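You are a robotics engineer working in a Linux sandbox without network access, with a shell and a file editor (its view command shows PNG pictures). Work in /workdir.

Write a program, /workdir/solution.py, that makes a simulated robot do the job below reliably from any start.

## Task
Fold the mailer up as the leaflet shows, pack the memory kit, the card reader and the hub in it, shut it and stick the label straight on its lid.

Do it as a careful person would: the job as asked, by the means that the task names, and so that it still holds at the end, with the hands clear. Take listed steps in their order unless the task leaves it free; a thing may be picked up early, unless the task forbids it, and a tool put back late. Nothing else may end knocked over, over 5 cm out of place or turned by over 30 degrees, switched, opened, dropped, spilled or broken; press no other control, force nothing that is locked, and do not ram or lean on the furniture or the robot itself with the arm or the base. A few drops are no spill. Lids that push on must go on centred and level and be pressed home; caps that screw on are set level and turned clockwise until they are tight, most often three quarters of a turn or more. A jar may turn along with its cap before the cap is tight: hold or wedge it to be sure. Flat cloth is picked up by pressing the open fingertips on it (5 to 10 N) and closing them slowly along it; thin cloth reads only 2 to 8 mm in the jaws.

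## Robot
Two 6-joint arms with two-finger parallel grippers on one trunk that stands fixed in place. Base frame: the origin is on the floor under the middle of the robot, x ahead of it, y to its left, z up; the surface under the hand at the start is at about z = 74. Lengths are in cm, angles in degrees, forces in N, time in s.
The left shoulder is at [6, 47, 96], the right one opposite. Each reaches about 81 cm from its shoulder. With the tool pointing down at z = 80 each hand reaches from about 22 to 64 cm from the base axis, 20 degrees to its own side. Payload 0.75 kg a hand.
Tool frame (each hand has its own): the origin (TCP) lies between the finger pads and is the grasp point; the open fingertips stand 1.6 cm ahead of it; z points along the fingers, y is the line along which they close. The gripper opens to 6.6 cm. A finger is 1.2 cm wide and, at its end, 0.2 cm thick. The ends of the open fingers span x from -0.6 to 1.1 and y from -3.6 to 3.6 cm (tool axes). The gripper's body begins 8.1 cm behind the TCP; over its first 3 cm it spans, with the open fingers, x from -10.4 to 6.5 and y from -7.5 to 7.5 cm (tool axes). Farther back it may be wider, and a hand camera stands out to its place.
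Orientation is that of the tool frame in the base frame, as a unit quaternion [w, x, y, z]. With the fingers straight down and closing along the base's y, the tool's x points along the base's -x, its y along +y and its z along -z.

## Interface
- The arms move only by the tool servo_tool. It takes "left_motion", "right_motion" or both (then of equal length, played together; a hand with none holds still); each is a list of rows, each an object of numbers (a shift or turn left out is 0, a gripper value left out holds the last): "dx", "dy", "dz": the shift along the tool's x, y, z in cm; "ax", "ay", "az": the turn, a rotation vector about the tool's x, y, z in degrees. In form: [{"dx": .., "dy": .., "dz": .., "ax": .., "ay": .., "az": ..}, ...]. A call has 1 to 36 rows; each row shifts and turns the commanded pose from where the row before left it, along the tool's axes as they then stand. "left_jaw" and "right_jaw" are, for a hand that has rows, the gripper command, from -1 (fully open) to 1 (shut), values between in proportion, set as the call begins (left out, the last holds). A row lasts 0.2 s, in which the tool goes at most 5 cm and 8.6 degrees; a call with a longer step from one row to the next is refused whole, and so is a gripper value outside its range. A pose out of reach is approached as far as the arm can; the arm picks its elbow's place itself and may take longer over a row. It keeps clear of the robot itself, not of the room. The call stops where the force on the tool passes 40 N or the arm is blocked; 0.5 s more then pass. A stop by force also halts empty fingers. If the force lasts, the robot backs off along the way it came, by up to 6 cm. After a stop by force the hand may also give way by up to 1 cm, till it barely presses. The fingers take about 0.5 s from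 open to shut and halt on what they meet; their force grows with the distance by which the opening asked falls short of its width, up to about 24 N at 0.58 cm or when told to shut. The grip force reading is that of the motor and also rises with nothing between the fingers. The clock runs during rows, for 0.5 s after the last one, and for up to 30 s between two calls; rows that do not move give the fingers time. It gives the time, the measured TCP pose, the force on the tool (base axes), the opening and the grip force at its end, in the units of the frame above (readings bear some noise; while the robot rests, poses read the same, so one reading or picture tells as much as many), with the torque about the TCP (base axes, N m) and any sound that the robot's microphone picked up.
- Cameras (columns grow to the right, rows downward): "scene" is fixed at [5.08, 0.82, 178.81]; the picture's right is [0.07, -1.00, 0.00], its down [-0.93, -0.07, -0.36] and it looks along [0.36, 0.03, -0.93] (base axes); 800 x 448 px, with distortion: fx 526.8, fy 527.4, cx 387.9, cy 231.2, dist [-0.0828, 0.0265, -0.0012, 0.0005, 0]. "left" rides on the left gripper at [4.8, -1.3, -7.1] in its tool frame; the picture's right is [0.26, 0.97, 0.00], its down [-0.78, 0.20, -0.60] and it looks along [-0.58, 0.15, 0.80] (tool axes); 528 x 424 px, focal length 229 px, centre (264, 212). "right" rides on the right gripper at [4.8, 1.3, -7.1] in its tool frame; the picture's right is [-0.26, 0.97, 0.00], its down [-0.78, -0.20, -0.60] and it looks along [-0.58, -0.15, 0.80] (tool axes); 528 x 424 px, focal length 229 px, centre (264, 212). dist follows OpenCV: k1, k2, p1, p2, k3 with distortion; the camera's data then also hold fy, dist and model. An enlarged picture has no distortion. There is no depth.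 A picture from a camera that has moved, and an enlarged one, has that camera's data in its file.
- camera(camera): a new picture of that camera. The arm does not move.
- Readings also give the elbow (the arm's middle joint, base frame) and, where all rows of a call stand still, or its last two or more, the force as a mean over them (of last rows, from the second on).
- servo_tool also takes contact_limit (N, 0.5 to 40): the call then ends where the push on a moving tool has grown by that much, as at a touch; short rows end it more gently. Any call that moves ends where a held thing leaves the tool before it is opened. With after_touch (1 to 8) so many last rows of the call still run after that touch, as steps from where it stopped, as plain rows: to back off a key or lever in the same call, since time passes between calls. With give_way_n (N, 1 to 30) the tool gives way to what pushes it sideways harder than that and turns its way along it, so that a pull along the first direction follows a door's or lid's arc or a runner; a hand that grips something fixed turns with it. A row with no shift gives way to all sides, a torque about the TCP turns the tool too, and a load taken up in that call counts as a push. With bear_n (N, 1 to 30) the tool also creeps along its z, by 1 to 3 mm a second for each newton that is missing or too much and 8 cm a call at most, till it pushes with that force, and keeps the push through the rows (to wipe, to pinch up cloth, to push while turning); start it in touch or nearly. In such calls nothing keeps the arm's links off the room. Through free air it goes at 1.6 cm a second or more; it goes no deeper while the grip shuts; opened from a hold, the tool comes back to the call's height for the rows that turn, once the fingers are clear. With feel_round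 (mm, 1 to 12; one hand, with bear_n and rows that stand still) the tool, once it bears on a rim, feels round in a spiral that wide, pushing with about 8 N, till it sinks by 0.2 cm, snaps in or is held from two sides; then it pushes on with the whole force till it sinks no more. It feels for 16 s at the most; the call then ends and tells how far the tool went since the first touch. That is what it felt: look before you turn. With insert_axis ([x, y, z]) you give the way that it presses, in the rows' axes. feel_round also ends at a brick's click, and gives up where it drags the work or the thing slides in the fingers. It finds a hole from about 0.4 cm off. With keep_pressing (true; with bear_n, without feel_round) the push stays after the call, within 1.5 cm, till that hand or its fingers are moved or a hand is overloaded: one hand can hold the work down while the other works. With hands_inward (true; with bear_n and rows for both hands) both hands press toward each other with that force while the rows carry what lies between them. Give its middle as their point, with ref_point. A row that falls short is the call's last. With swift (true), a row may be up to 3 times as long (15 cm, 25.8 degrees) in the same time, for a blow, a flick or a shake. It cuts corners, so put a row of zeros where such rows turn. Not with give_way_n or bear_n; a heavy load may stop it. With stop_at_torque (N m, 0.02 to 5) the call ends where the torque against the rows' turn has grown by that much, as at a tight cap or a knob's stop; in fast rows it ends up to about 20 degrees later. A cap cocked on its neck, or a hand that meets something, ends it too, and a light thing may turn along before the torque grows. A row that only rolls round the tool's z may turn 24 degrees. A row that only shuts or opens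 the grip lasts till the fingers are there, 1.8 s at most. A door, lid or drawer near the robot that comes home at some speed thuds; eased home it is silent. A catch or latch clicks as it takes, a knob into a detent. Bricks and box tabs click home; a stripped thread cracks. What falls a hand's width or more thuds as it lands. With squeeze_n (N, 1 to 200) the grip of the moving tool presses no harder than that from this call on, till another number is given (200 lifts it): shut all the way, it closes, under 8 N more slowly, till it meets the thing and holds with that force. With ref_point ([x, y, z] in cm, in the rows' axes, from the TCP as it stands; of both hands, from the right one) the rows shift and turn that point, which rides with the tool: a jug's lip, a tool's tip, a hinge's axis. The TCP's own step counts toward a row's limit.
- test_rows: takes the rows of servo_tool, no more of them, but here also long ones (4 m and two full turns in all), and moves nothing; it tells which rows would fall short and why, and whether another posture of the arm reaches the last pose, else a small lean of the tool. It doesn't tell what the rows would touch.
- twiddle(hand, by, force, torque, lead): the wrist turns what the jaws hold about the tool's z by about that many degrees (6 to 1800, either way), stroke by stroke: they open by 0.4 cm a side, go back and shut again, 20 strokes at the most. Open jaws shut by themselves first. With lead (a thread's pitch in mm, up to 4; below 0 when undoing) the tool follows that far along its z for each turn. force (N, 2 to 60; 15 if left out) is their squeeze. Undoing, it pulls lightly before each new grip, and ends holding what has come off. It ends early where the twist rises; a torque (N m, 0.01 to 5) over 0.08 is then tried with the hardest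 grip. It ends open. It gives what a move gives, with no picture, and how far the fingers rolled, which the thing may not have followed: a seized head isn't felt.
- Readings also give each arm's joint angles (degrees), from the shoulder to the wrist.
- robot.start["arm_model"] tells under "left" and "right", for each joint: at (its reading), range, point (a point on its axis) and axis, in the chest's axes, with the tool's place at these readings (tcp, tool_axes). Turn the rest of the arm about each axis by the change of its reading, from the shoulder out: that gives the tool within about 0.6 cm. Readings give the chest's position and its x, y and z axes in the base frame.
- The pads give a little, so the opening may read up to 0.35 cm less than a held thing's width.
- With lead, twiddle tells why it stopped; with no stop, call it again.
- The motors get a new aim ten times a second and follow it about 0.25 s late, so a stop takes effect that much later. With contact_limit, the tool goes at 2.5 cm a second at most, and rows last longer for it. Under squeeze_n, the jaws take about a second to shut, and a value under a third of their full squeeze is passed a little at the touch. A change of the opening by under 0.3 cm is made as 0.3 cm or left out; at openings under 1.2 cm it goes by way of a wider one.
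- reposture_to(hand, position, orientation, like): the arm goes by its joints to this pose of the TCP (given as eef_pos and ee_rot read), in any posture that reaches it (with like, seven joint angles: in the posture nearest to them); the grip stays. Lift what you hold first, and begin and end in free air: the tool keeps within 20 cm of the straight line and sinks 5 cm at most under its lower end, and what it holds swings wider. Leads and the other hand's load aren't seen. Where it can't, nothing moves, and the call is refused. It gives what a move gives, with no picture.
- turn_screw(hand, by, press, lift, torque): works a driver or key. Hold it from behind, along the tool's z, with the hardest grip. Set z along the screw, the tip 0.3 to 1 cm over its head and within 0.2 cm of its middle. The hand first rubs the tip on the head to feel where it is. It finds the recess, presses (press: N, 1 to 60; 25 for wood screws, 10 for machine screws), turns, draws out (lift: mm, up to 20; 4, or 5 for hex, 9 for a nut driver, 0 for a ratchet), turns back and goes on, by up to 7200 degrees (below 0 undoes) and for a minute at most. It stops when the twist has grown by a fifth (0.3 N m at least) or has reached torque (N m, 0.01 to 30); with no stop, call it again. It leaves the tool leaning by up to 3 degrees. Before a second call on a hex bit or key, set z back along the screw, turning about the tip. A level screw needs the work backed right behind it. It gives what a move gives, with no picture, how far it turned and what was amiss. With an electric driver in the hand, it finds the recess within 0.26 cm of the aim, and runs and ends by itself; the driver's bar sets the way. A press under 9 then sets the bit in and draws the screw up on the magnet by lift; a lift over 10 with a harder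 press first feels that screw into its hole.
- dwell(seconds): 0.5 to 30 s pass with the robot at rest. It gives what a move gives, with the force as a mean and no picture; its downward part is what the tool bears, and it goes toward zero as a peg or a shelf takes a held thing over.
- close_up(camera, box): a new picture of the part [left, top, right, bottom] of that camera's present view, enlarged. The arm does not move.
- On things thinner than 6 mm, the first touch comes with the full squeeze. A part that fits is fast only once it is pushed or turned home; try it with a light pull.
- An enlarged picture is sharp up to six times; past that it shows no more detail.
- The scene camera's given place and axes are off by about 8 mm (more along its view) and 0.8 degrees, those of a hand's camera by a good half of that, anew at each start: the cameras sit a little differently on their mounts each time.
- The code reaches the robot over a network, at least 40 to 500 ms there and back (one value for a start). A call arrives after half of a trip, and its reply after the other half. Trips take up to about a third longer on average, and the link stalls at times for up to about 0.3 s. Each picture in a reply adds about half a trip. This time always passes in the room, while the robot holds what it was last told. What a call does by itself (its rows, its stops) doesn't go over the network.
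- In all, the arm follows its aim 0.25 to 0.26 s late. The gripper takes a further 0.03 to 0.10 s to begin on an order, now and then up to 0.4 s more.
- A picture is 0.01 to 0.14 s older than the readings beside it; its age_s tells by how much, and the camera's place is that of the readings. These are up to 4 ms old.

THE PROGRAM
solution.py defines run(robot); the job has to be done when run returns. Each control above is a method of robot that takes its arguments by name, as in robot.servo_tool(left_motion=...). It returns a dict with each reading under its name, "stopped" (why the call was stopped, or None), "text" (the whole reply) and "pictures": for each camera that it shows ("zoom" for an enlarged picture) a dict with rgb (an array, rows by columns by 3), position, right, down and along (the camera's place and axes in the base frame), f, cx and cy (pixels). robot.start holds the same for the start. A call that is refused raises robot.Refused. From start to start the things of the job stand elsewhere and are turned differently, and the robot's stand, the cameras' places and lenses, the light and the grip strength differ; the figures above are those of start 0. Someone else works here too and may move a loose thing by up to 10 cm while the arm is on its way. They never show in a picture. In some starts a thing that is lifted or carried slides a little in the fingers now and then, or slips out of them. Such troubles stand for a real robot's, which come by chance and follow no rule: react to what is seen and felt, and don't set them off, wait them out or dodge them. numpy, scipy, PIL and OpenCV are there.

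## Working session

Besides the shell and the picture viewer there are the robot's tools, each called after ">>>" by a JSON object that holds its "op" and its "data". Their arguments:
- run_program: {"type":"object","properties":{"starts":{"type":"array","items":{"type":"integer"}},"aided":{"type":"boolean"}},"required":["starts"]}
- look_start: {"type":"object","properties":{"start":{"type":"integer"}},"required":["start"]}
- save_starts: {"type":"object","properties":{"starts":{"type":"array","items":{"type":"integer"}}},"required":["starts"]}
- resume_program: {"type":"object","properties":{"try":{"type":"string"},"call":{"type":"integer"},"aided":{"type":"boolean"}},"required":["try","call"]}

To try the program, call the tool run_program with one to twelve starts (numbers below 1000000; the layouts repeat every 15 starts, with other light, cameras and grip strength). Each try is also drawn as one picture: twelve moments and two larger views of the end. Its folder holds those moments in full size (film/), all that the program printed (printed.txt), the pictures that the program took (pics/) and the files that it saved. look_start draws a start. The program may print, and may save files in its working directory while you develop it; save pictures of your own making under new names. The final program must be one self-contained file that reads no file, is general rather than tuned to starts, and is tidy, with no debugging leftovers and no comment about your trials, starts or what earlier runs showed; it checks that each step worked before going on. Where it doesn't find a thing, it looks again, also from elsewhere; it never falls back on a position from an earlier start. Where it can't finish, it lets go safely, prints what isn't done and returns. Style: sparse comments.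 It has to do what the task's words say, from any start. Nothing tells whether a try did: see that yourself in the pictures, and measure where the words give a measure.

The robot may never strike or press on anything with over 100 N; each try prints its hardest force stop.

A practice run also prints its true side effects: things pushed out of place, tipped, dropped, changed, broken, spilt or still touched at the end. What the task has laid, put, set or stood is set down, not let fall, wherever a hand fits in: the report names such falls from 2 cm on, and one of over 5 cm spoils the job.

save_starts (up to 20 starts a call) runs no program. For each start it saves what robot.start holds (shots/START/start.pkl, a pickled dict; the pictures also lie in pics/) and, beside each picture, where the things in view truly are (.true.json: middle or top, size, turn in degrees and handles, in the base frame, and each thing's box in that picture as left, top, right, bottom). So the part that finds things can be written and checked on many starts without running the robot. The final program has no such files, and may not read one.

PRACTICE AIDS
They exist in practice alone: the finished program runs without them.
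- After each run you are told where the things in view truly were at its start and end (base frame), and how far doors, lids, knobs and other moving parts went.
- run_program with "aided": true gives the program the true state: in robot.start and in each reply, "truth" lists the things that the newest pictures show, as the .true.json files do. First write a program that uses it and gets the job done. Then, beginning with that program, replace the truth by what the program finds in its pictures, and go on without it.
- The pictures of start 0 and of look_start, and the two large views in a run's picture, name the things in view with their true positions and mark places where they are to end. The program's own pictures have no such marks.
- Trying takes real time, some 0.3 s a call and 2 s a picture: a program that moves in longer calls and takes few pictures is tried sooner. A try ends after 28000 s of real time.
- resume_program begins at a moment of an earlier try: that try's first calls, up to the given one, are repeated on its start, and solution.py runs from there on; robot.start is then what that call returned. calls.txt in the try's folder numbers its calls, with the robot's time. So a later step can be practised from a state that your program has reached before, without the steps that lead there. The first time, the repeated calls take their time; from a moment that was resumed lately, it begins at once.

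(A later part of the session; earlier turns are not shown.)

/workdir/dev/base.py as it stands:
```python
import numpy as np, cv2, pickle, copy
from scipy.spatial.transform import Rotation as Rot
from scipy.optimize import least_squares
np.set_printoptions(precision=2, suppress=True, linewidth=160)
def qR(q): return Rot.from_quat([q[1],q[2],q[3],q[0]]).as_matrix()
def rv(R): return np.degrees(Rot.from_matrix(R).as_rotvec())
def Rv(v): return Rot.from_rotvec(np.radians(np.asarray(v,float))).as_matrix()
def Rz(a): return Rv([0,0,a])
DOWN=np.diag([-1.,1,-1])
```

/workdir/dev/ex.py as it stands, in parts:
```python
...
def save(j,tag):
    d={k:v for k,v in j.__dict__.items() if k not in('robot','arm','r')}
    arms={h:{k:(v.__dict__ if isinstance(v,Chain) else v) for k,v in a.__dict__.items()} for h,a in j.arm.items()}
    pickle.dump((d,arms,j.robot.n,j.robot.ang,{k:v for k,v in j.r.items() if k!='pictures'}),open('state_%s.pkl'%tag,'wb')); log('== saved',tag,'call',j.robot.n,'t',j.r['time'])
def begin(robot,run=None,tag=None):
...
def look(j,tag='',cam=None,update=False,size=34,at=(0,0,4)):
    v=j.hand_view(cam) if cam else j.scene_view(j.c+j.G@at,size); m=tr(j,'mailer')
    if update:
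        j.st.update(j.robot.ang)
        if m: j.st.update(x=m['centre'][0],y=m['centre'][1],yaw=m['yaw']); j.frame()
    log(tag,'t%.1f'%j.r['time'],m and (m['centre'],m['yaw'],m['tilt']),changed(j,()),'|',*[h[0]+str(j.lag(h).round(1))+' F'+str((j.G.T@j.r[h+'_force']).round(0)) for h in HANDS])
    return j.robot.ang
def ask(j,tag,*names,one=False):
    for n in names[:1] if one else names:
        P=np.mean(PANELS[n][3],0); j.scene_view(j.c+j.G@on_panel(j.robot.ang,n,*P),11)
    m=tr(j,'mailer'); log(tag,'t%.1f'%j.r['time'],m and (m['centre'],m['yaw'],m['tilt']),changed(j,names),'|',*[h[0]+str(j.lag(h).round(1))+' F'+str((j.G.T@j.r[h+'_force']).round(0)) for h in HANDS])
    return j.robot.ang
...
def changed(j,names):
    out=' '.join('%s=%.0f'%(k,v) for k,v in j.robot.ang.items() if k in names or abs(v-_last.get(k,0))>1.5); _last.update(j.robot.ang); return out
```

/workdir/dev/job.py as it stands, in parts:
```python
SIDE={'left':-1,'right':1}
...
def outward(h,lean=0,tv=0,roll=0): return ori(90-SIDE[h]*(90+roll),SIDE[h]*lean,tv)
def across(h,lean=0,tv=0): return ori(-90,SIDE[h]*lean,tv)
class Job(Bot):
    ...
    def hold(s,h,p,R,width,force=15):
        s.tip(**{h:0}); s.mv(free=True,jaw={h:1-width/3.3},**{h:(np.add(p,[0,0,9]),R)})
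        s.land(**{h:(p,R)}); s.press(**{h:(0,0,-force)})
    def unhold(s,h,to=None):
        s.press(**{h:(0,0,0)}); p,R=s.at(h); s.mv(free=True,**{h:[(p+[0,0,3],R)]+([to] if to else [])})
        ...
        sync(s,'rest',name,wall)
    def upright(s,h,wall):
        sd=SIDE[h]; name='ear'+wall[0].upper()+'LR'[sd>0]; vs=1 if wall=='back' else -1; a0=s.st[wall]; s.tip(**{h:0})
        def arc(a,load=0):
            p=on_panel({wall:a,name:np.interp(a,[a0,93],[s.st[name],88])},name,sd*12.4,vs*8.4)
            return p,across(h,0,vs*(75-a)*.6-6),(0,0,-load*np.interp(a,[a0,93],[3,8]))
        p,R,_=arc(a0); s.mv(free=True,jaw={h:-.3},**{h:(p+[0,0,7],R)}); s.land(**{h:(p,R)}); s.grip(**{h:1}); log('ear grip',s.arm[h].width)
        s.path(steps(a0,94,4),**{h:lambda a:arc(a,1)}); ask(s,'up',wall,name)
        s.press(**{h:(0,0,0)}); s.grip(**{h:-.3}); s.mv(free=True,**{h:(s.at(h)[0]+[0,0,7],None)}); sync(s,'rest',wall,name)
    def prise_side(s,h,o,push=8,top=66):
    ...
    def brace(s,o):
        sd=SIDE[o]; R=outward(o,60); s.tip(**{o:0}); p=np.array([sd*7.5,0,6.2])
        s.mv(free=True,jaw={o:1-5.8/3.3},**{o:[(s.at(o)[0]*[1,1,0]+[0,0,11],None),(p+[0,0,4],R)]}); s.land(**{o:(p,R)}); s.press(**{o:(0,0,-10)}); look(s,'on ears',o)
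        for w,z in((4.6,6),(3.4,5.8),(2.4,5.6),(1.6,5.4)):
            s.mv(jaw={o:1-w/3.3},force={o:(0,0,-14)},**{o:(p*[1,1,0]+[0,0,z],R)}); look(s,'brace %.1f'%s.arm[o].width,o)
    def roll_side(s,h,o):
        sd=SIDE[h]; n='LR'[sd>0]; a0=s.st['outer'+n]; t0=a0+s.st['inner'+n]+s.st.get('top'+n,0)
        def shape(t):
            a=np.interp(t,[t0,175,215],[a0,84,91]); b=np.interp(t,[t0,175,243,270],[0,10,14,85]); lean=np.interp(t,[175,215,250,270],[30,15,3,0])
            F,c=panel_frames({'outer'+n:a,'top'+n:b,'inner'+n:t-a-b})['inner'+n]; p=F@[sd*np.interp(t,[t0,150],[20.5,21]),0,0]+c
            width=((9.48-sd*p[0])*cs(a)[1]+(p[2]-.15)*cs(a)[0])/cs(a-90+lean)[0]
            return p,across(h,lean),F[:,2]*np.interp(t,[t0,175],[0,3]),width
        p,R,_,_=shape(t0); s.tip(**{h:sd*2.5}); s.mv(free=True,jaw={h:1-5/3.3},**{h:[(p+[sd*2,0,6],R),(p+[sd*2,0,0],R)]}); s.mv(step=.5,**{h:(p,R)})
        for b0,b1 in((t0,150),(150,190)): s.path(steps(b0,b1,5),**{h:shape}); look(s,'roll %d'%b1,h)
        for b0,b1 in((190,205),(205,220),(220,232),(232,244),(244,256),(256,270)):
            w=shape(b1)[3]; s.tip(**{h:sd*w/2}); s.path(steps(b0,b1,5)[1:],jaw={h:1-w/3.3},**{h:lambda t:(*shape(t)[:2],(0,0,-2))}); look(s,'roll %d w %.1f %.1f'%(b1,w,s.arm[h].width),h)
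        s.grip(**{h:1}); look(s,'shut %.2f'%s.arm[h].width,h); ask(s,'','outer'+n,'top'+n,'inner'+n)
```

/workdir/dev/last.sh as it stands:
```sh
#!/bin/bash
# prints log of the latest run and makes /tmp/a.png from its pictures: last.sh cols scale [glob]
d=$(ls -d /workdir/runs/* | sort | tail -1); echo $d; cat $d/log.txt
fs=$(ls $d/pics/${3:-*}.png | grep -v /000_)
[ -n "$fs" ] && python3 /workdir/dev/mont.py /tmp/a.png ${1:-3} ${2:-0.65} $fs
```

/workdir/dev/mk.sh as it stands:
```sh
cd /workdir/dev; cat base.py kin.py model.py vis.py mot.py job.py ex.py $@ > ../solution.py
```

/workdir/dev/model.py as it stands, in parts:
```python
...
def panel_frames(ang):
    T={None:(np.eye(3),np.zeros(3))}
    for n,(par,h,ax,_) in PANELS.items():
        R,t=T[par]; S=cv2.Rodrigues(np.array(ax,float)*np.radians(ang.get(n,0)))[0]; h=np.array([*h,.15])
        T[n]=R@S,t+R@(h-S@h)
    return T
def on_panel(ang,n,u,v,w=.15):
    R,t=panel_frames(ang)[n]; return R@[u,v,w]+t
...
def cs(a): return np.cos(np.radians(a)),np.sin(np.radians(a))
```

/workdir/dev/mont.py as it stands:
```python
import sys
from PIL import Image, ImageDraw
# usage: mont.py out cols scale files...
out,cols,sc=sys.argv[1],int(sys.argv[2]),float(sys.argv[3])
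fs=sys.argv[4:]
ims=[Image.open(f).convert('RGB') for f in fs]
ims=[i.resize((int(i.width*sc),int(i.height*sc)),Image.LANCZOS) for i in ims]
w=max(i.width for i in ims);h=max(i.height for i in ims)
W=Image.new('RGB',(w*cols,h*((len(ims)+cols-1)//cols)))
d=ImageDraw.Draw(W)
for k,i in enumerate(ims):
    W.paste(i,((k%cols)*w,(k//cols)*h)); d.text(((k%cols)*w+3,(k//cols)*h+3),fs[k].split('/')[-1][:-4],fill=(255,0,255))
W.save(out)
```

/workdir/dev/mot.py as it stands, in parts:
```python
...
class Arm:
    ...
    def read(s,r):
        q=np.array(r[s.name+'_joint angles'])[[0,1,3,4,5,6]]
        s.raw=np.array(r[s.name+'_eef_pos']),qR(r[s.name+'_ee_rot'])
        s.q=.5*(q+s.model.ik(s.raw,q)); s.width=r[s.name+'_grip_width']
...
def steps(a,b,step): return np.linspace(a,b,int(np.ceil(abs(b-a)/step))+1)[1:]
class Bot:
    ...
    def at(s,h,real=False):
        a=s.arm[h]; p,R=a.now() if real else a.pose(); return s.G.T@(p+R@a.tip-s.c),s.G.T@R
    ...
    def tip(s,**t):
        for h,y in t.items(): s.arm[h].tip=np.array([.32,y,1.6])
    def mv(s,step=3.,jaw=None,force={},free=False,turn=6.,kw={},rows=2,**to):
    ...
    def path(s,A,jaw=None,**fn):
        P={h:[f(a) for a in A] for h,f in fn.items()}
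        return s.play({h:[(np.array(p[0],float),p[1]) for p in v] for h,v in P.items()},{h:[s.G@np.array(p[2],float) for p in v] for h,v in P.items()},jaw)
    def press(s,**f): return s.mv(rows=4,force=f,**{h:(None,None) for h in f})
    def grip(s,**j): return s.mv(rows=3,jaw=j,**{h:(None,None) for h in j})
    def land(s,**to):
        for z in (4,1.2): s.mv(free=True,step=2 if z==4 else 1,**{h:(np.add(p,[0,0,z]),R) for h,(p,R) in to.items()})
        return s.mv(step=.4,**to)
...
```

>>> {"op": "resume_program", "data": {"try": "runs/039_start3", "call": 316, "aided": true}}

```text
start 3: the program ran to its end; ended at 470 s after 43 calls; force stops 0; side effects: post mailer right front ear is still touched; post mailer lid is still touched; post mailer left dust is still touched; post mailer right back ear is still touched; picture: runs/041_start3/film.png
truly, at the start (base frame, cm): mailer middle [35.4, 11.3, 74.1], turned -87.0 degrees; memory kit middle [45.4, 42.0, 75.2], turned 82.0 degrees; mailer inside top [35.8, 11.3, 74.3], turned -87.0 degrees; card reader middle [52.9, 40.9, 75.2], turned 82.0 degrees; hub middle [60.5, 39.9, 75.2], turned 82.0 degrees; label middle [32.9, -32.3, 81.5], turned -95.0 degrees; mailer right outer wall middle [35.9, -1.3, 74.1], turned to -0.0 degrees (shut 90.0, open 0.0); mailer right wall top middle [36.1, -4.8, 74.1], turned to 0.0 degrees (shut 90.0, open 0.0); mailer right inner wall middle [36.2, -8.4, 74.1], turned to 0.0 degrees (shut 90.0, open 0.0); mailer right front ear middle [27.4, -0.4, 74.1], turned to -0.0 degrees (shut 90.0, open 0.0); mailer right back ear middle [44.4, 0.3, 74.1], turned to 0.0 degrees (shut 90.0, open 0.0); mailer left inner wall middle [34.5, 31.0, 74.1], turned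 to 0.0 degrees (shut 90.0, open 0.0); mailer left wall top middle [34.6, 27.5, 74.1], turned to 0.0 degrees (shut 90.0, open 0.0); order tray middle [52.9, 40.9, 74.4], turned 82.0 degrees; mailer left back ear middle [43.3, 23.1, 74.1], turned to 0.0 degrees (shut 90.0, open 0.0); mailer front wall middle [26.7, 10.9, 74.1], turned to 0.0 degrees (shut 90.0, open 0.0)
truly, at the end (base frame, cm): mailer middle [38.3, 4.4, 74.1], turned -91.0 degrees; memory kit middle [45.4, 42.0, 75.2], turned 82.0 degrees; mailer inside top [38.7, 4.4, 74.3], turned -91.0 degrees; card reader middle [52.9, 40.9, 75.2], turned 82.0 degrees; label middle [32.9, -32.3, 81.5], turned -95.0 degrees; mailer left back ear middle [41.4, 13.5, 77.2], turned to 85.3 degrees (shut 90.0, open 0.0); mailer left front ear middle [35.2, 13.9, 77.4], turned to 77.7 degrees (shut 90.0, open 0.0); mailer left outer wall middle [38.5, 16.6, 75.6], turned to 27.0 degrees (shut 90.0, open 0.0); mailer right back ear middle [41.3, -5.3, 77.2], turned to 73.8 degrees (shut 90.0, open 0.0); mailer right front ear middle [35.1, -4.9, 77.4], turned to 81.8 degrees (shut 90.0, open 0.0); mailer left inner wall middle [38.5, 19.2, 80.5], turned to 79.3 degrees (shut 90.0, open 0.0); mailer left wall top middle [38.5, 19.8, 77.3], turned to 0.4 degrees (shut 90.0, open 0.0); mailer right outer wall middle [38.2, -8.2, 74.2], turned to 0.1 degrees (shut 90.0, open 0.0); mailer right wall top middle [38.2, -11.8, 74.2], turned to 0.2 degrees (shut 90.0, open 0.0); mailer right lid wing middle [46.9, -6.3, 84.6], turned to 0.0 degrees (shut 90.0, open 0.0); mailer back wall middle [43.7, 4.3, 77.4], turned to 91.2 degrees (shut 90.0, open 0.0)
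truly, parts that move: mailer right outer wall turns from 90 (shut) to 0 (open) degrees: -0 at the start, -0 to 0.1 on the way, 0.1 at the end; mailer right wall top turns from 90 (shut) to 0 (open) degrees: 0 at the start, 0 to 0.2 on the way, 0.2 at the end; mailer right inner wall turns from 90 (shut) to 0 (open) degrees: 0 at the start, 0 to 0.1 on the way, 0.1 at the end; mailer right front ear turns from 90 (shut) to 0 (open) degrees: -0 at the start, -0 to 83.5 on the way, 81.8 at the end; mailer right back ear turns from 90 (shut) to 0 (open) degrees: 0 at the start, 0 to 75.3 on the way, 73.8 at the end; mailer left inner wall turns from 90 (shut) to 0 (open) degrees: 0 at the start, 0 to 143.8 on the way, 79.3 at the end; mailer left wall top turns from 90 (shut) to 0 (open) degrees: 0 at the start, 0 to 11.3 on the way, 0.4 at the end; mailer left back ear turns from 90 (shut) to 0 (open) degrees: 0 at the start, 0 to 91.5 on the way, 85.3 at the end
```

```bash
cd /workdir; dev/last.sh 4 0.55 '*t' | cut -c1-260
```

```text
/workdir/runs/041_start3
on ears t436.0 ([38.4, 4.3, 74.2], -91.0, 0) front=77 earFR=84 | l[0.2 0.1 0.4] F[ 1.  2. -2.] r[-0.   0.4  0.1] F[ 1. -2. 11.]
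brace 4.5 t437.5 ([38.4, 4.4, 74.1], -91.0, 0) outerL=38 front=79 back=78 | l[0.2 0.2 0.4] F[ 2.  1. -2.] r[0.  0.4 0.1] F[ 4. -3. 19.]
brace 3.3 t439.2 ([38.4, 4.4, 74.1], -91.0, 0) outerL=35 front=82 back=85 | l[0.2 0.2 0.4] F[ 1.  0. -3.] r[0.1 0.4 0.1] F[ 4. -2. 18.]
brace 2.3 t440.9 ([38.4, 4.4, 74.1], -91.0, 0) outerL=27 front=85 back=89 | l[0.2 0.2 0.4] F[ 1.  1. -2.] r[0.1 0.3 0. ] F[ 2. -1. 17.]
brace 1.5 t442.4 ([38.4, 4.4, 74.2], -91.0, 0) outerL=16 front=87 | l[0.2 0.2 0.4] F[ 1.  2. -1.] r[ 0.2  0.4 -0. ] F[ 2. -3. 18.]
== saved brace call 332 t 442.4
roll 150 t450.3 ([38.4, 4.4, 74.2], -91.0, 0) innerL=104 topL=11 outerL=21 earFL=72 earBL=83 | l[-0.2  0.1 -0. ] F[-6. -5.  2.] r[0.1 0.3 0. ] F[ 2. -2. 16.]
roll 190 t453.0 ([38.4, 4.4, 74.1], -91.0, 0) innerL=134 outerL=24 earFL=87 earBL=87 | l[-0.3  0.1 -0.1] F[-5. -4.  3.] r[ 0.1  0.3 -0.1] F[ 3. -2. 16.]
roll 205 w 4.6 4.6 t454.5 ([38.4, 4.4, 74.1], -91.0, 0) innerL=138 outerL=27 earFL=91 earBL=91 | l[-0.2  0.1  0. ] F[-5. -6.  2.] r[ 0.1  0.3 -0.1] F[ 2. -2. 15.]
roll 220 w 4.0 4.0 t456.0 ([38.4, 4.4, 74.1], -91.0, 0) innerL=144 earBL=90 | l[-0.1  0.1 -0. ] F[-6. -5.  3.] r[ 0.1  0.3 -0.1] F[ 2. -1. 17.]
roll 232 w 3.3 3.3 t457.5 ([38.4, 4.4, 74.1], -91.0, 0) topL=6 outerL=21 earFL=85 | l[-0.   0.1  0. ] F[-5. -4.  2.] r[ 0.1  0.3 -0.1] F[ 2. -2. 16.]
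roll 244 w 2.5 2.5 t459.0 ([38.4, 4.4, 74.1], -91.0, 0) innerL=137 outerL=19 | l[-0.   0.1  0.1] F[-5. -5.  4.] r[ 0.1  0.3 -0.1] F[ 2. -2. 16.]
roll 256 w 2.0 2.0 t460.5 ([38.4, 4.4, 74.1], -91.0, 0) innerL=122 lid=-37 | l[0.1 0.1 0.1] F[-5. -4.  3.] r[ 0.1  0.3 -0.1] F[ 2. -2. 16.]
roll 270 w 1.0 1.0 t461.9 ([38.4, 4.4, 74.1], -91.0, 0) innerL=81 topL=1 outerL=28 earFL=86 earBL=87 | l[-0.1  0.1  0.1] F[-3. -0.  4.] r[ 0.1  0.3 -0.1] F[ 1. -2. 16.]
shut 0.18 t463.8 ([38.4, 4.4, 74.1], -91.0, 0) earFL=90 earBL=90 | l[-0.2  0.1 -0. ] F[-1.  2.  5.] r[ 0.1  0.3 -0.1] F[ 3. -2. 15.]
 t463.8 ([38.4, 4.4, 74.1], -91.0, 0) innerL=81 topL=1 outerL=28 | l[-0.2  0.1 -0. ] F[-1.  2.  5.] r[ 0.1  0.3 -0.1] F[ 3. -2. 15.]
== saved s3 call 355 t 463.8
open t467.3 ([38.3, 4.4, 74.1], -91.0, 0) earFL=78 earBL=85 | l[-0.2  0.1 -0. ] F[-1. -1.  0.] r[ 0.1  0.3 -0.1] F[ 3. -2. 15.]
open t469.2 ([38.3, 4.4, 74.1], -91.0, 0) innerL=79 | l[-0.1  0.1 -0. ] F[-0. -1.  0.] r[ 0.1  0.3 -0.1] F[ 3. -2. 16.]
```

```bash
cd /workdir
python3 - <<'E'
s=open('/workdir/dev/job.py').read()
s=s.replace("""            w=shape(b1)[3]; s.tip""","""            if b0==205: s.unhold(o); s.brace(o); save(s,'brace')
            w=shape(b1)[3]; s.tip""")
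s=s.replace("return p,across(h,lean),F[:,2]*np.interp(t,[t0,175],[0,3]),width","return p,across(h,lean,np.interp(t,[150,205],[0,-10])),F[:,2]*np.interp(t,[t0,175],[0,3]),width")
s=s.replace("[(s.at(o)[0]*[1,1,0]+[0,0,11],None),(p+[0,0,4],R)]","[((sd*4,-1,9),None),((sd*8,0,11),None),(p+[0,0,4],R)]")
open('/workdir/dev/job.py','w').write(s)
E
cat > dev/e15.py <<'E'
def run(robot):
    j=begin(robot,'039','s2'); changed(j,())
    j.roll_side('left','right'); save(j,'s3')
    j.grip(left=.3); look(j,'open','left'); j.grip(left=-.3); look(j,'open','left')
E
sh dev/mk.sh e15.py
```

```text
(no output)
```

>>> {"op": "resume_program", "data": {"try": "runs/039_start3", "call": 316, "aided": true}}

```text
start 3: the program ran to its end; ended at 473 s after 43 calls; force stops 0; side effects: post mailer left inner is still touched; post mailer right front ear is still touched; post mailer right back ear is still touched; picture: runs/042_start3/film.png
truly, at the start (base frame, cm): mailer middle [35.4, 11.3, 74.1], turned -87.0 degrees; memory kit middle [45.4, 42.0, 75.2], turned 82.0 degrees; mailer inside top [35.8, 11.3, 74.3], turned -87.0 degrees; card reader middle [52.9, 40.9, 75.2], turned 82.0 degrees; hub middle [60.5, 39.9, 75.2], turned 82.0 degrees; label middle [32.9, -32.3, 81.5], turned -95.0 degrees; mailer right outer wall middle [35.9, -1.3, 74.1], turned to -0.0 degrees (shut 90.0, open 0.0); mailer right wall top middle [36.1, -4.8, 74.1], turned to 0.0 degrees (shut 90.0, open 0.0); mailer right inner wall middle [36.2, -8.4, 74.1], turned to 0.0 degrees (shut 90.0, open 0.0); mailer right front ear middle [27.4, -0.4, 74.1], turned to -0.0 degrees (shut 90.0, open 0.0); mailer right back ear middle [44.4, 0.3, 74.1], turned to 0.0 degrees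 (shut 90.0, open 0.0); mailer left inner wall middle [34.5, 31.0, 74.1], turned to 0.0 degrees (shut 90.0, open 0.0); mailer left wall top middle [34.6, 27.5, 74.1], turned to 0.0 degrees (shut 90.0, open 0.0); order tray middle [52.9, 40.9, 74.4], turned 82.0 degrees; mailer left back ear middle [43.3, 23.1, 74.1], turned to 0.0 degrees (shut 90.0, open 0.0); mailer front wall middle [26.7, 10.9, 74.1], turned to 0.0 degrees (shut 90.0, open 0.0)
truly, at the end (base frame, cm): mailer middle [38.4, 4.0, 74.1], turned -91.0 degrees; memory kit middle [45.4, 42.0, 75.2], turned 82.0 degrees; mailer inside top [38.8, 4.0, 74.3], turned -91.0 degrees; card reader middle [52.9, 40.9, 75.2], turned 82.0 degrees; hub middle [60.5, 39.9, 75.2], turned 82.0 degrees; label middle [32.9, -32.3, 81.5], turned -95.0 degrees; mailer left outer wall middle [38.6, 13.4, 77.4], turned to 88.8 degrees (shut 90.0, open 0.0); mailer left inner wall middle [38.5, 11.7, 78.2], turned to 113.0 degrees (shut 90.0, open 0.0); mailer left wall top middle [38.6, 13.2, 80.9], turned to 43.5 degrees (shut 90.0, open 0.0); mailer left front ear middle [35.4, 13.1, 77.4], turned to 89.4 degrees (shut 90.0, open 0.0); mailer left back ear middle [41.5, 13.0, 77.2], turned to 89.4 degrees (shut 90.0, open 0.0); mailer right back ear middle [41.3, -5.6, 77.2], turned to 75.8 degrees (shut 90.0, open 0.0); mailer right front ear middle [35.1, -5.3, 77.4], turned to 81.3 degrees (shut 90.0, open 0.0); mailer right outer wall middle [38.2, -8.6, 74.2], turned to 0.1 degrees (shut 90.0, open 0.0); mailer right lid wing middle [46.6, -6.7, 84.9], turned to 0.0 degrees (shut 90.0, open 0.0); mailer right wall top middle [38.2, -12.2, 74.2], turned to 0.2 degrees (shut 90.0, open 0.0)
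truly, parts that move: mailer right outer wall turns from 90 (shut) to 0 (open) degrees: -0 at the start, -0 to 0.1 on the way, 0.1 at the end; mailer right wall top turns from 90 (shut) to 0 (open) degrees: 0 at the start, 0 to 0.2 on the way, 0.2 at the end; mailer right inner wall turns from 90 (shut) to 0 (open) degrees: 0 at the start, 0 to 0 on the way, 0 at the end; mailer right front ear turns from 90 (shut) to 0 (open) degrees: -0 at the start, -0 to 81.6 on the way, 81.3 at the end; mailer right back ear turns from 90 (shut) to 0 (open) degrees: 0 at the start, 0 to 76.1 on the way, 75.8 at the end; mailer left inner wall turns from 90 (shut) to 0 (open) degrees: 0 at the start, 0 to 138.8 on the way, 113 at the end; mailer left wall top turns from 90 (shut) to 0 (open) degrees: 0 at the start, 0 to 59.3 on the way, 43.5 at the end; mailer left back ear turns from 90 (shut) to 0 (open) degrees: 0 at the start, 0 to 91.5 on the way, 89.4 at the end
```

```bash
cd /workdir; dev/last.sh 4 0.55 '*t' | cut -c1-260
```

```text
/workdir/runs/042_start3
roll 150 t430.5 ([38.4, 4.4, 74.1], -91.0, 0) innerL=61 topL=6 outerL=81 earFL=86 earBL=86 front=73 back=72 | l[-0.1  0.  -0.1] F[-4. -5.  3.] r[-0.1 -0.1 -0.1] F[ 0.  1. 21.]
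roll 190 t433.2 ([38.4, 4.4, 74.1], -91.0, 0) innerL=93 topL=12 outerL=91 earFL=91 earBL=91 | l[-0.2  0.1 -0.3] F[-5. -4.  4.] r[-0.1 -0.1 -0.1] F[-0.  1. 20.]
roll 205 w 4.6 4.6 t434.7 ([38.4, 4.4, 74.1], -91.0, 0) innerL=105 | l[-0.1  0.1 -0.1] F[-7. -4.  5.] r[-0.1 -0.1 -0.1] F[ 0.  0. 20.]
on ears t448.1 ([38.4, 4.2, 74.1], -91.0, 0) innerL=107 earFL=90 earBL=90 | l[ 0.1  0.1 -0.1] F[-4. -2.  3.] r[0.1 0.3 0.1] F[ 2. -0. 12.]
brace 4.5 t449.7 ([38.3, 4.2, 74.1], -91.0, 0) front=78 back=76 | l[ 0.1  0.1 -0.1] F[-3. -2.  3.] r[0.1 0.4 0.1] F[ 4. -4. 17.]
brace 3.3 t451.4 ([38.3, 4.2, 74.1], -91.0, 0) front=81 back=82 | l[ 0.1  0.1 -0.1] F[-3. -2.  4.] r[0.1 0.3 0.1] F[ 3. -4. 17.]
brace 2.3 t453.1 ([38.4, 4.2, 74.1], -91.0, 0) front=84 back=87 | l[ 0.1  0.1 -0.2] F[-2. -1.  2.] r[ 0.2  0.3 -0. ] F[ 4. -4. 17.]
brace 1.4 t454.7 ([38.3, 4.2, 74.1], -91.0, 0) front=89 | l[ 0.1  0.1 -0.2] F[-3. -1.  2.] r[ 0.2  0.2 -0.1] F[ 4. -4. 17.]
== saved brace call 340 t 454.7
roll 220 w 4.0 4.0 t456.7 ([38.4, 4.1, 74.1], -91.0, 0) innerL=123 outerL=88 back=90 | l[-0.1  0.1 -0.1] F[-5. -3.  3.] r[ 0.2  0.3 -0.1] F[ 4. -3. 16.]
roll 232 w 3.3 3.4 t459.1 ([38.4, 4.1, 74.1], -91.0, 0) innerL=134 | l[ 0.   0.  -0.2] F[-1. -2.  2.] r[ 0.2  0.3 -0.1] F[ 2. -2. 17.]
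roll 244 w 2.5 2.6 t461.1 ([38.4, 4.0, 74.1], -91.0, 0) innerL=139 topL=14 outerL=90 | l[ 0.2  0.  -0. ] F[-4. -3.  3.] r[ 0.2  0.3 -0.1] F[ 4. -3. 17.]
roll 256 w 2.0 2.1 t462.8 ([38.4, 4.0, 74.1], -91.0, 0) innerL=134 topL=26 | l[0.3 0.1 0.3] F[-5. -5. 10.] r[ 0.2  0.3 -0.1] F[ 3. -4. 17.]
roll 270 w 1.0 1.1 t464.9 ([38.4, 4.0, 74.1], -91.0, 0) innerL=125 topL=53 | l[0.2 0.1 0.5] F[-2. -1. 13.] r[ 0.2  0.3 -0.1] F[ 3. -3. 16.]
shut 0.83 t466.6 ([38.4, 4.0, 74.1], -91.0, 0) innerL=121 topL=59 | l[0.1 0.1 0.4] F[-1. -1. 13.] r[ 0.2  0.3 -0.1] F[ 2. -3. 16.]
 t466.6 ([38.4, 4.0, 74.1], -91.0, 0) innerL=120 topL=59 outerL=90 | l[0.1 0.1 0.4] F[-1. -1. 13.] r[ 0.2  0.3 -0.1] F[ 2. -3. 16.]
== saved s3 call 355 t 466.6
open t470.4 ([38.4, 4.0, 74.1], -91.0, 0) topL=50 | l[0.2 0.1 0.4] F[-0. -1.  0.] r[ 0.2  0.3 -0.1] F[ 3. -3. 15.]
open t472.4 ([38.4, 4.0, 74.1], -91.0, 0) innerL=113 topL=44 | l[0.2 0.  0.4] F[ 0. -0.  0.] r[ 0.2  0.3 -0.1] F[ 2. -3. 15.]
```

```bash
cd /workdir
cp dev/job.py dev/job_042.py
python3 - <<'E'
s=open('/workdir/dev/job.py').read()
i=s.index("    def upright(")
s=s[:i]+'''    def prise_side(s,h,o,push=8):
        sd=SIDE[h]; n='LR'[sd>0]; s.tip(**{h:-sd*3.3}); s.mv(free=True,jaw={h:-1},**{h:((sd*22,0,10),across(h))})
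        s.hold(o,(-sd*2.5,-1,.3),across(o,10),0,17)
        def arc(a):
            c,k=cs(a); N=np.interp(a,[0,12],[0,3.3]); F=np.interp(a,[0,35,60],[push,push,push*.6])
            return on_panel({'inner'+n:a},'inner'+n,sd*22.3,0)-[0,0,np.interp(a,[0,60],[.2,.4])],across(h,np.interp(a,[0,14],[7,0])),(-sd*(F*c+N*k),0,-F*k+N*c)
        p,R,F=arc(0); s.land(**{h:(p+[sd*1.3,0,0],R)}); s.mv(step=.3,force={h:F,o:(sd*5,0,-17)},**{h:(p,R),o:(None,None)}); look(s,'touch',h)
        a=36; s.path(steps(0,a,3),**{h:arc})
        while a<56 and sd*s.at(h,True)[0][0]>21.5: look(s,'side %d %s'%(a,s.at(h,True)[0]),h); s.path(steps(a,a+4,2),**{h:arc}); a+=4
        look(s,'side %d %s'%(a,s.at(h,True)[0]),h)
        p,R=s.at(h); s.mv(free=True,step=1.5,force={h:(0,0,0),o:(0,0,-17)},**{h:(p+[sd*3,0,1.5],across(h,10)),o:(None,None)})
        look(s,'rest',h,update=True)
    def raise_side(s,h,o):
        sd=SIDE[h]; n='LR'[sd>0]; s.tip(**{h:-sd*3.3}); c0=s.st['inner'+n]; c1=10+c0/.56; gap=min(6.2*cs(c0)[1]-.1,1.8)
        def arc(a):
            g={'outer'+n:max(a,0),'top'+n:np.interp(a,[-10,14,40],[0,10,6]),'inner'+n:np.interp(a,[-10,14,40],[c0,c1,c1-5])}; t=sum(g.values())
            edge=on_panel(g,'inner'+n,sd*22.7,0,0)-[0,0,gap]; face=on_panel(g,'inner'+n,sd*(22.7-gap),0,0)
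            return edge if t<90 else face,across(h,np.interp(t,[60,100],[8,15])),np.interp(a,[-10,10,30,70],[0,1,.7,.5])*np.array([-sd*4,0,1.5])
        p,R,_=arc(-10); s.land(**{h:(p+[sd*1.3,0,0],R)}); s.mv(step=.5,**{h:(p,R)})
        for a0,a1 in((-10,10),(10,25),(25,70)): s.path(steps(a0,a1,2.5),**{h:arc}); look(s,'outer %d'%a1,h)
        s.path(steps(70,35,6),**{h:lambda a:(arc(a)[0]+[sd*(70-a)/12,0,0],arc(a)[1],(0,0,0))}); s.mv(free=True,**{h:(s.at(h)[0]+[sd*2,0,5],None)}); look(s,'rest',h,update=True)
    def brace(s,o):
        sd=SIDE[o]; R=outward(o,60); s.tip(**{o:0}); p=np.array([sd*7.5,0,6.2])
        s.mv(free=True,jaw={o:-1},**{o:[((sd*4,-1,9),None),((sd*8,0,11),None),(p+[0,0,4],R)]}); s.land(**{o:(p,R)}); s.press(**{o:(0,0,-10)}); look(s,'on ears',o)
        for w,z in((5.4,6.1),(4.2,6),(3.2,5.8),(2.2,5.6),(1.4,5.4)): s.mv(jaw={o:1-w/3.3},force={o:(0,0,-14)},**{o:(p*[1,1,0]+[0,0,z],R)})
        look(s,'brace %.1f'%s.arm[o].width,o)
    def roll_side(s,h,o):
        sd=SIDE[h]; n='LR'[sd>0]; a0=s.st['outer'+n]; c0=s.st['inner'+n]; c1=10+c0/.56; t0=a0+c0; t1=96+c0+(c1-c0)*.35; t2=104+c1; t3=178+c1
        def shape(t):
            a=np.interp(t,[t0,t1],[a0,91]); b=np.interp(t,[t0,t1,t2,t3],[0,5,13,87]); lean=np.interp(t,[185,t3,250,270],[35,25,5,0])
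            d=np.interp(t,[t1,t2,t3,245],[1.7,1.9,2.8,4.3]); F,c=panel_frames({'outer'+n:a,'top'+n:b,'inner'+n:t-a-b})['inner'+n]; p=F@[sd*(16.5+d),0,0]+c
            edge=F@[sd*22.7,0,0]+c; p[2]=max(p[2],edge[2]-3.3) if t<80 else p[2]
            if t<80: p[0]=edge[0]-sd*(edge[2]-p[2])*.2
            N=np.interp(t,[t0,t1,t2,t2+15],[0,3,22/d,19/d]); T=np.interp(t,[t1,t2],[0,.25])*N
            return p,across(h,lean,np.interp(t,[150,205],[0,-10])),F@[sd*T,0,N],(9.48-sd*p[0])/cs(lean)[0]
        p,R,_,_=shape(t0); s.tip(**{h:sd*1.8}); s.mv(free=True,jaw={h:1-3.6/3.3},**{h:[(p+[sd*2.5,0,6],R),(p+[sd*2,0,0],R)]}); s.mv(step=.5,**{h:(p,R)})
        for b0,b1 in((t0,90),(90,t1),(t1,t2),(t2,t2+22)): s.path(steps(b0,b1,3),**{h:shape}); look(s,'roll %d %s'%(b1,s.at(h,True)[0]),h)
        s.unhold(o); s.brace(o); save(s,'brace'); T=np.r_[t2+22,steps(t2+22,270,13)]
        for b0,b1 in zip(T,T[1:]):
            w=shape(b1)[3]; s.tip(**{h:sd*w/2}); s.path(steps(b0,b1,3),jaw={h:1-w/3.3},**{h:lambda t:(*shape(t)[:2],shape(t)[2]*[np.interp(t,[180,195],[1,0]),1,1])}); look(s,'roll %d w %.1f %.1f'%(b1,w,s.arm[h].width),h)
        s.grip(**{h:1}); look(s,'shut %.2f'%s.arm[h].width,h); ask(s,'','outer'+n,'top'+n,'inner'+n)
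'''
open('/workdir/dev/job.py','w').write(s)
E
cat > dev/e15.py <<'E'
def run(robot):
    j=begin(robot,'035','up'); changed(j,())
    j.prise_side('left','right'); save(j,'s1')
    if j.st['innerL']<5: return
    j.raise_side('left','right'); save(j,'s2')
    if j.st['outerL']<15: return
    j.roll_side('left','right'); save(j,'s3')
    j.grip(left=.3); look(j,'open','left'); j.grip(left=-1); look(j,'open','left')
E
sh dev/mk.sh e15.py
```

```text
(no output)
```

>>> {"op": "resume_program", "data": {"try": "runs/035_start3", "call": 274, "aided": true}}

```text
start 3: the program ran to its end; ended at 474 s after 83 calls; force stops 0; side effects: post mailer left inner is still touched; post mailer right front ear is still touched; post mailer right back ear is still touched; picture: runs/043_start3/film.png
truly, at the start (base frame, cm): mailer middle [35.4, 11.3, 74.1], turned -87.0 degrees; memory kit middle [45.4, 42.0, 75.2], turned 82.0 degrees; mailer inside top [35.8, 11.3, 74.3], turned -87.0 degrees; card reader middle [52.9, 40.9, 75.2], turned 82.0 degrees; hub middle [60.5, 39.9, 75.2], turned 82.0 degrees; label middle [32.9, -32.3, 81.5], turned -95.0 degrees; mailer right outer wall middle [35.9, -1.3, 74.1], turned to -0.0 degrees (shut 90.0, open 0.0); mailer right wall top middle [36.1, -4.8, 74.1], turned to 0.0 degrees (shut 90.0, open 0.0); mailer right inner wall middle [36.2, -8.4, 74.1], turned to 0.0 degrees (shut 90.0, open 0.0); mailer right front ear middle [27.4, -0.4, 74.1], turned to -0.0 degrees (shut 90.0, open 0.0); mailer right back ear middle [44.4, 0.3, 74.1], turned to 0.0 degrees (shut 90.0, open 0.0); mailer left inner wall middle [34.5, 31.0, 74.1], turned to 0.0 degrees (shut 90.0, open 0.0); mailer left wall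 top middle [34.6, 27.5, 74.1], turned to 0.0 degrees (shut 90.0, open 0.0); order tray middle [52.9, 40.9, 74.4], turned 82.0 degrees; mailer left back ear middle [43.3, 23.1, 74.1], turned to 0.0 degrees (shut 90.0, open 0.0); mailer front wall middle [26.7, 10.9, 74.1], turned to 0.0 degrees (shut 90.0, open 0.0)
truly, at the end (base frame, cm): mailer middle [38.0, 4.2, 74.1], turned -89.0 degrees; memory kit middle [45.4, 42.0, 75.2], turned 82.0 degrees; mailer inside top [38.4, 4.2, 74.3], turned -89.0 degrees; card reader middle [52.9, 40.9, 75.2], turned 82.0 degrees; hub middle [60.5, 39.9, 75.2], turned 82.0 degrees; label middle [32.9, -32.3, 81.5], turned -95.0 degrees; mailer left outer wall middle [37.9, 13.6, 77.4], turned to 87.5 degrees (shut 90.0, open 0.0); mailer left inner wall middle [38.0, 11.0, 78.4], turned to 59.7 degrees (shut 90.0, open 0.0); mailer left wall top middle [37.9, 13.4, 80.7], turned to 81.2 degrees (shut 90.0, open 0.0); mailer left back ear middle [40.9, 13.2, 77.2], turned to 89.3 degrees (shut 90.0, open 0.0); mailer left front ear middle [34.6, 13.2, 77.5], turned to 89.1 degrees (shut 90.0, open 0.0); mailer right back ear middle [41.2, -5.4, 77.2], turned to 75.0 degrees (shut 90.0, open 0.0); mailer right front ear middle [34.8, -5.3, 77.5], turned to 79.0 degrees (shut 90.0, open 0.0); mailer right outer wall middle [38.2, -8.4, 74.2], turned to 0.1 degrees (shut 90.0, open 0.0); mailer right lid wing middle [46.6, -6.3, 84.9], turned to 0.0 degrees (shut 90.0, open 0.0); mailer right wall top middle [38.2, -12.0, 74.2], turned to 0.2 degrees (shut 90.0, open 0.0)
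truly, parts that move: mailer right outer wall turns from 90 (shut) to 0 (open) degrees: -0 at the start, -0 to 0.1 on the way, 0.1 at the end; mailer right wall top turns from 90 (shut) to 0 (open) degrees: 0 at the start, 0 to 0.2 on the way, 0.2 at the end; mailer right inner wall turns from 90 (shut) to 0 (open) degrees: 0 at the start, 0 to 0 on the way, 0 at the end; mailer right front ear turns from 90 (shut) to 0 (open) degrees: -0 at the start, -0 to 82.1 on the way, 79 at the end; mailer right back ear turns from 90 (shut) to 0 (open) degrees: 0 at the start, 0 to 77.1 on the way, 75 at the end; mailer left inner wall turns from 90 (shut) to 0 (open) degrees: 0 at the start, 0 to 73.8 on the way, 59.7 at the end; mailer left wall top turns from 90 (shut) to 0 (open) degrees: 0 at the start, -0.5 to 93.3 on the way, 81.2 at the end; mailer left back ear turns from 90 (shut) to 0 (open) degrees: 0 at the start, 0 to 111.2 on the way, 89.3 at the end
```

```bash
cd /workdir; dev/last.sh 4 0.55 '*t' | cut -c1-260
```

```text
/workdir/runs/043_start3
touch t383.4 ([38.4, 4.5, 74.1], -90.0, 0)  | l[-0.6  0.   0. ] F[-19. -10.   6.] r[-0.1 -0.  -0.1] F[ 5.  2. 22.]
side 36 [-22.06   0.22   3.19] t386.8 ([38.4, 4.4, 74.1], -91.0, 0) innerL=17 topL=13 | l[-0.9  0.2 -0. ] F[-16.  -2.   1.] r[-0.   0.  -0.1] F[ 4.  3. 23.]
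side 40 [-21.81   0.21   3.58] t388.4 ([38.4, 4.4, 74.1], -91.0, 0) innerL=21 | l[-0.9  0.2  0. ] F[-17.  -3.   3.] r[-0.   0.  -0.1] F[ 3.  2. 22.]
side 44 [-21.59   0.26   3.93] t389.9 ([38.4, 4.4, 74.1], -91.0, 0) innerL=26 | l[-0.9  0.3  0.1] F[-16.  -5.   6.] r[-0.   0.  -0.1] F[ 5.  2. 22.]
side 48 [-21.24   0.28   4.3 ] t391.4 ([38.4, 4.4, 74.1], -91.0, 0) innerL=34 topL=9 | l[-0.9  0.3  0.2] F[-16.  -5.   5.] r[-0.   0.  -0.1] F[ 5.  2. 22.]
rest t393.3 ([38.4, 4.4, 74.1], -91.0, 0) innerL=14 topL=-0 | l[ 0.1 -0.  -0.1] F[ 4.  6. -3.] r[-0.  -0.  -0.1] F[ 2. -0. 20.]
== saved s1 call 295 t 393.3
outer 10 t401.2 ([38.4, 4.4, 74.1], -91.0, 0) innerL=36 topL=12 outerL=7 | l[0.4 0.3 0.1] F[-2.  2. -4.] r[-0.  -0.  -0.1] F[ 1.  0. 21.]
outer 25 t403.7 ([38.4, 4.4, 74.1], -91.0, 0) outerL=23 | l[0.6 0.  0.1] F[-1.  1. -4.] r[-0.  -0.  -0.1] F[ 1.  1. 21.]
outer 70 t408.4 ([38.4, 4.4, 74.1], -91.0, 0) innerL=28 topL=8 outerL=72 earFL=83 earBL=83 front=74 back=74 | l[ 0.3 -0.   0.1] F[-7. -7.  0.] r[-0.  -0.  -0.1] F[-0.  1. 21.]
rest t411.9 ([38.4, 4.4, 74.1], -91.0, 0) innerL=17 topL=1 outerL=33 earFL=71 earBL=77 | l[ 0.   0.2 -0. ] F[ 0.  0. -4.] r[-0.  -0.  -0.1] F[ 1.  1. 20.]
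== saved s2 call 308 t 411.9
roll 90 [-12.29   0.16   8.61] t420.0 ([38.4, 4.4, 74.1], -91.0, 0) innerL=21 topL=4 outerL=68 earFL=81 earBL=81 front=72 back=72 | l[0.1 0.2 0.2] F[-4. -3. -1.] r[-0.  -0.  -0.1] F[-0.  1. 21.]
roll 121 [-8.21 -0.06  8.78] t423.4 ([38.4, 4.4, 74.1], -91.0, 0) innerL=26 topL=8 outerL=93 earFL=98 earBL=98 | l[ 0.2 -0.1 -0.1] F[-6. -5.  1.] r[-0.  -0.  -0.1] F[-1.  1. 20.]
roll 144 [-7.14 -0.2   8.37] t426.1 ([38.4, 4.4, 74.1], -91.0, 0) innerL=34 topL=14 outerL=96 earFL=110 earBL=109 | l[ 0.5 -0.2 -0.2] F[-10.  -3.   5.] r[-0.  -0.  -0.1] F[-0.  0. 19.]
roll 166 [-7.05 -0.13  8.32] t428.8 ([38.4, 4.4, 74.1], -91.0, 0) innerL=19 topL=28 earFL=108 earBL=107 | l[-0.3 -0.1  0.5] F[-16.  -6.  25.] r[ 0.   0.  -0.1] F[ 3. -0. 20.]
on ears t442.3 ([38.0, 4.2, 74.1], -89.0, 0) innerL=38 topL=43 earBR=77 back=67 | l[ 0.4 -0.8 -0.6] F[-2.  1.  4.] r[-0.2  0.2  0.2] F[ 3. -4. 15.]
brace 1.2 t449.0 ([38.0, 4.2, 74.1], -89.0, 0) innerL=36 topL=54 outerL=90 earFL=90 earBL=90 front=84 earFR=79 earBR=74 back=88 | l[ 0.3 -0.9 -0.8] F[-2. -0.  6.] r[ 0.   0.2 -0.1] F[ 4. -5. 18.]
== saved brace call 332 t 449.0
roll 179 w 3.8 3.6 t451.1 ([38.0, 4.2, 74.1], -89.0, 0) topL=68 | l[ 0.  -0.8 -0.7] F[-3. -0.  8.] r[ 0.1  0.2 -0.1] F[ 4. -4. 17.]
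roll 192 w 3.9 4.0 t453.2 ([38.0, 4.2, 74.1], -89.0, 0) topL=84 | l[-0.2 -0.7 -0.9] F[-2. -4.  4.] r[ 0.   0.2 -0.1] F[ 4. -5. 17.]
roll 205 w 3.8 3.9 t455.4 ([38.0, 4.2, 74.1], -89.0, 0) innerL=32 topL=90 | l[ 0.  -0.3 -0.6] F[-3. -3.  3.] r[ 0.   0.2 -0.1] F[ 3. -4. 17.]
roll 218 w 3.5 3.5 t457.6 ([38.0, 4.2, 74.1], -89.0, 0) innerL=42 topL=92 outerL=88 | l[-0.1 -0.2 -0.5] F[-4. -5.  4.] r[ 0.   0.2 -0.1] F[ 4. -4. 17.]
roll 231 w 3.4 3.3 t459.9 ([38.0, 4.2, 74.1], -89.0, 0) innerL=51 | l[-0.1 -0.1 -0.3] F[-5. -4.  5.] r[ 0.   0.2 -0.1] F[ 3. -4. 17.]
roll 244 w 2.9 2.8 t462.0 ([38.0, 4.2, 74.1], -89.0, 0) innerL=62 | l[-0.1  0.1  0. ] F[-6. -4.  6.] r[ 0.   0.2 -0.1] F[ 3. -3. 17.]
roll 257 w 2.0 2.1 t464.1 ([38.0, 4.1, 74.1], -89.0, 0) innerL=70 | l[0.1 0.2 0.1] F[-5. -3.  3.] r[ 0.   0.2 -0.1] F[ 3. -3. 17.]
roll 270 w 1.1 2.0 t466.2 ([38.0, 4.1, 74.2], -89.0, 0) innerL=72 topL=92 | l[0.5 0.2 0.3] F[-5. -4.  3.] r[ 0.   0.2 -0.1] F[ 3. -4. 17.]
shut 2.02 t467.9 ([38.0, 4.2, 74.2], -89.0, 0) lid=-36 | l[0.5 0.2 0.3] F[-3. -2.  4.] r[ 0.   0.2 -0.1] F[ 3. -2. 17.]
 t467.9 ([38.0, 4.2, 74.2], -89.0, 0) innerL=74 topL=90 outerL=89 | l[0.5 0.2 0.3] F[-3. -2.  4.] r[ 0.   0.2 -0.1] F[ 3. -2. 17.]
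== saved s3 call 353 t 467.9
open t471.3 ([38.0, 4.2, 74.1], -89.0, 0) topL=88 | l[0.6 0.2 0.3] F[ 2.  2. -1.] r[ 0.   0.2 -0.1] F[ 3. -4. 17.]
open t473.2 ([38.0, 4.2, 74.1], -89.0, 0) innerL=60 topL=81 | l[0.5 0.2 0.3] F[-0. -0.  0.] r[ 0.   0.2 -0.1] F[ 3. -2. 16.]
```

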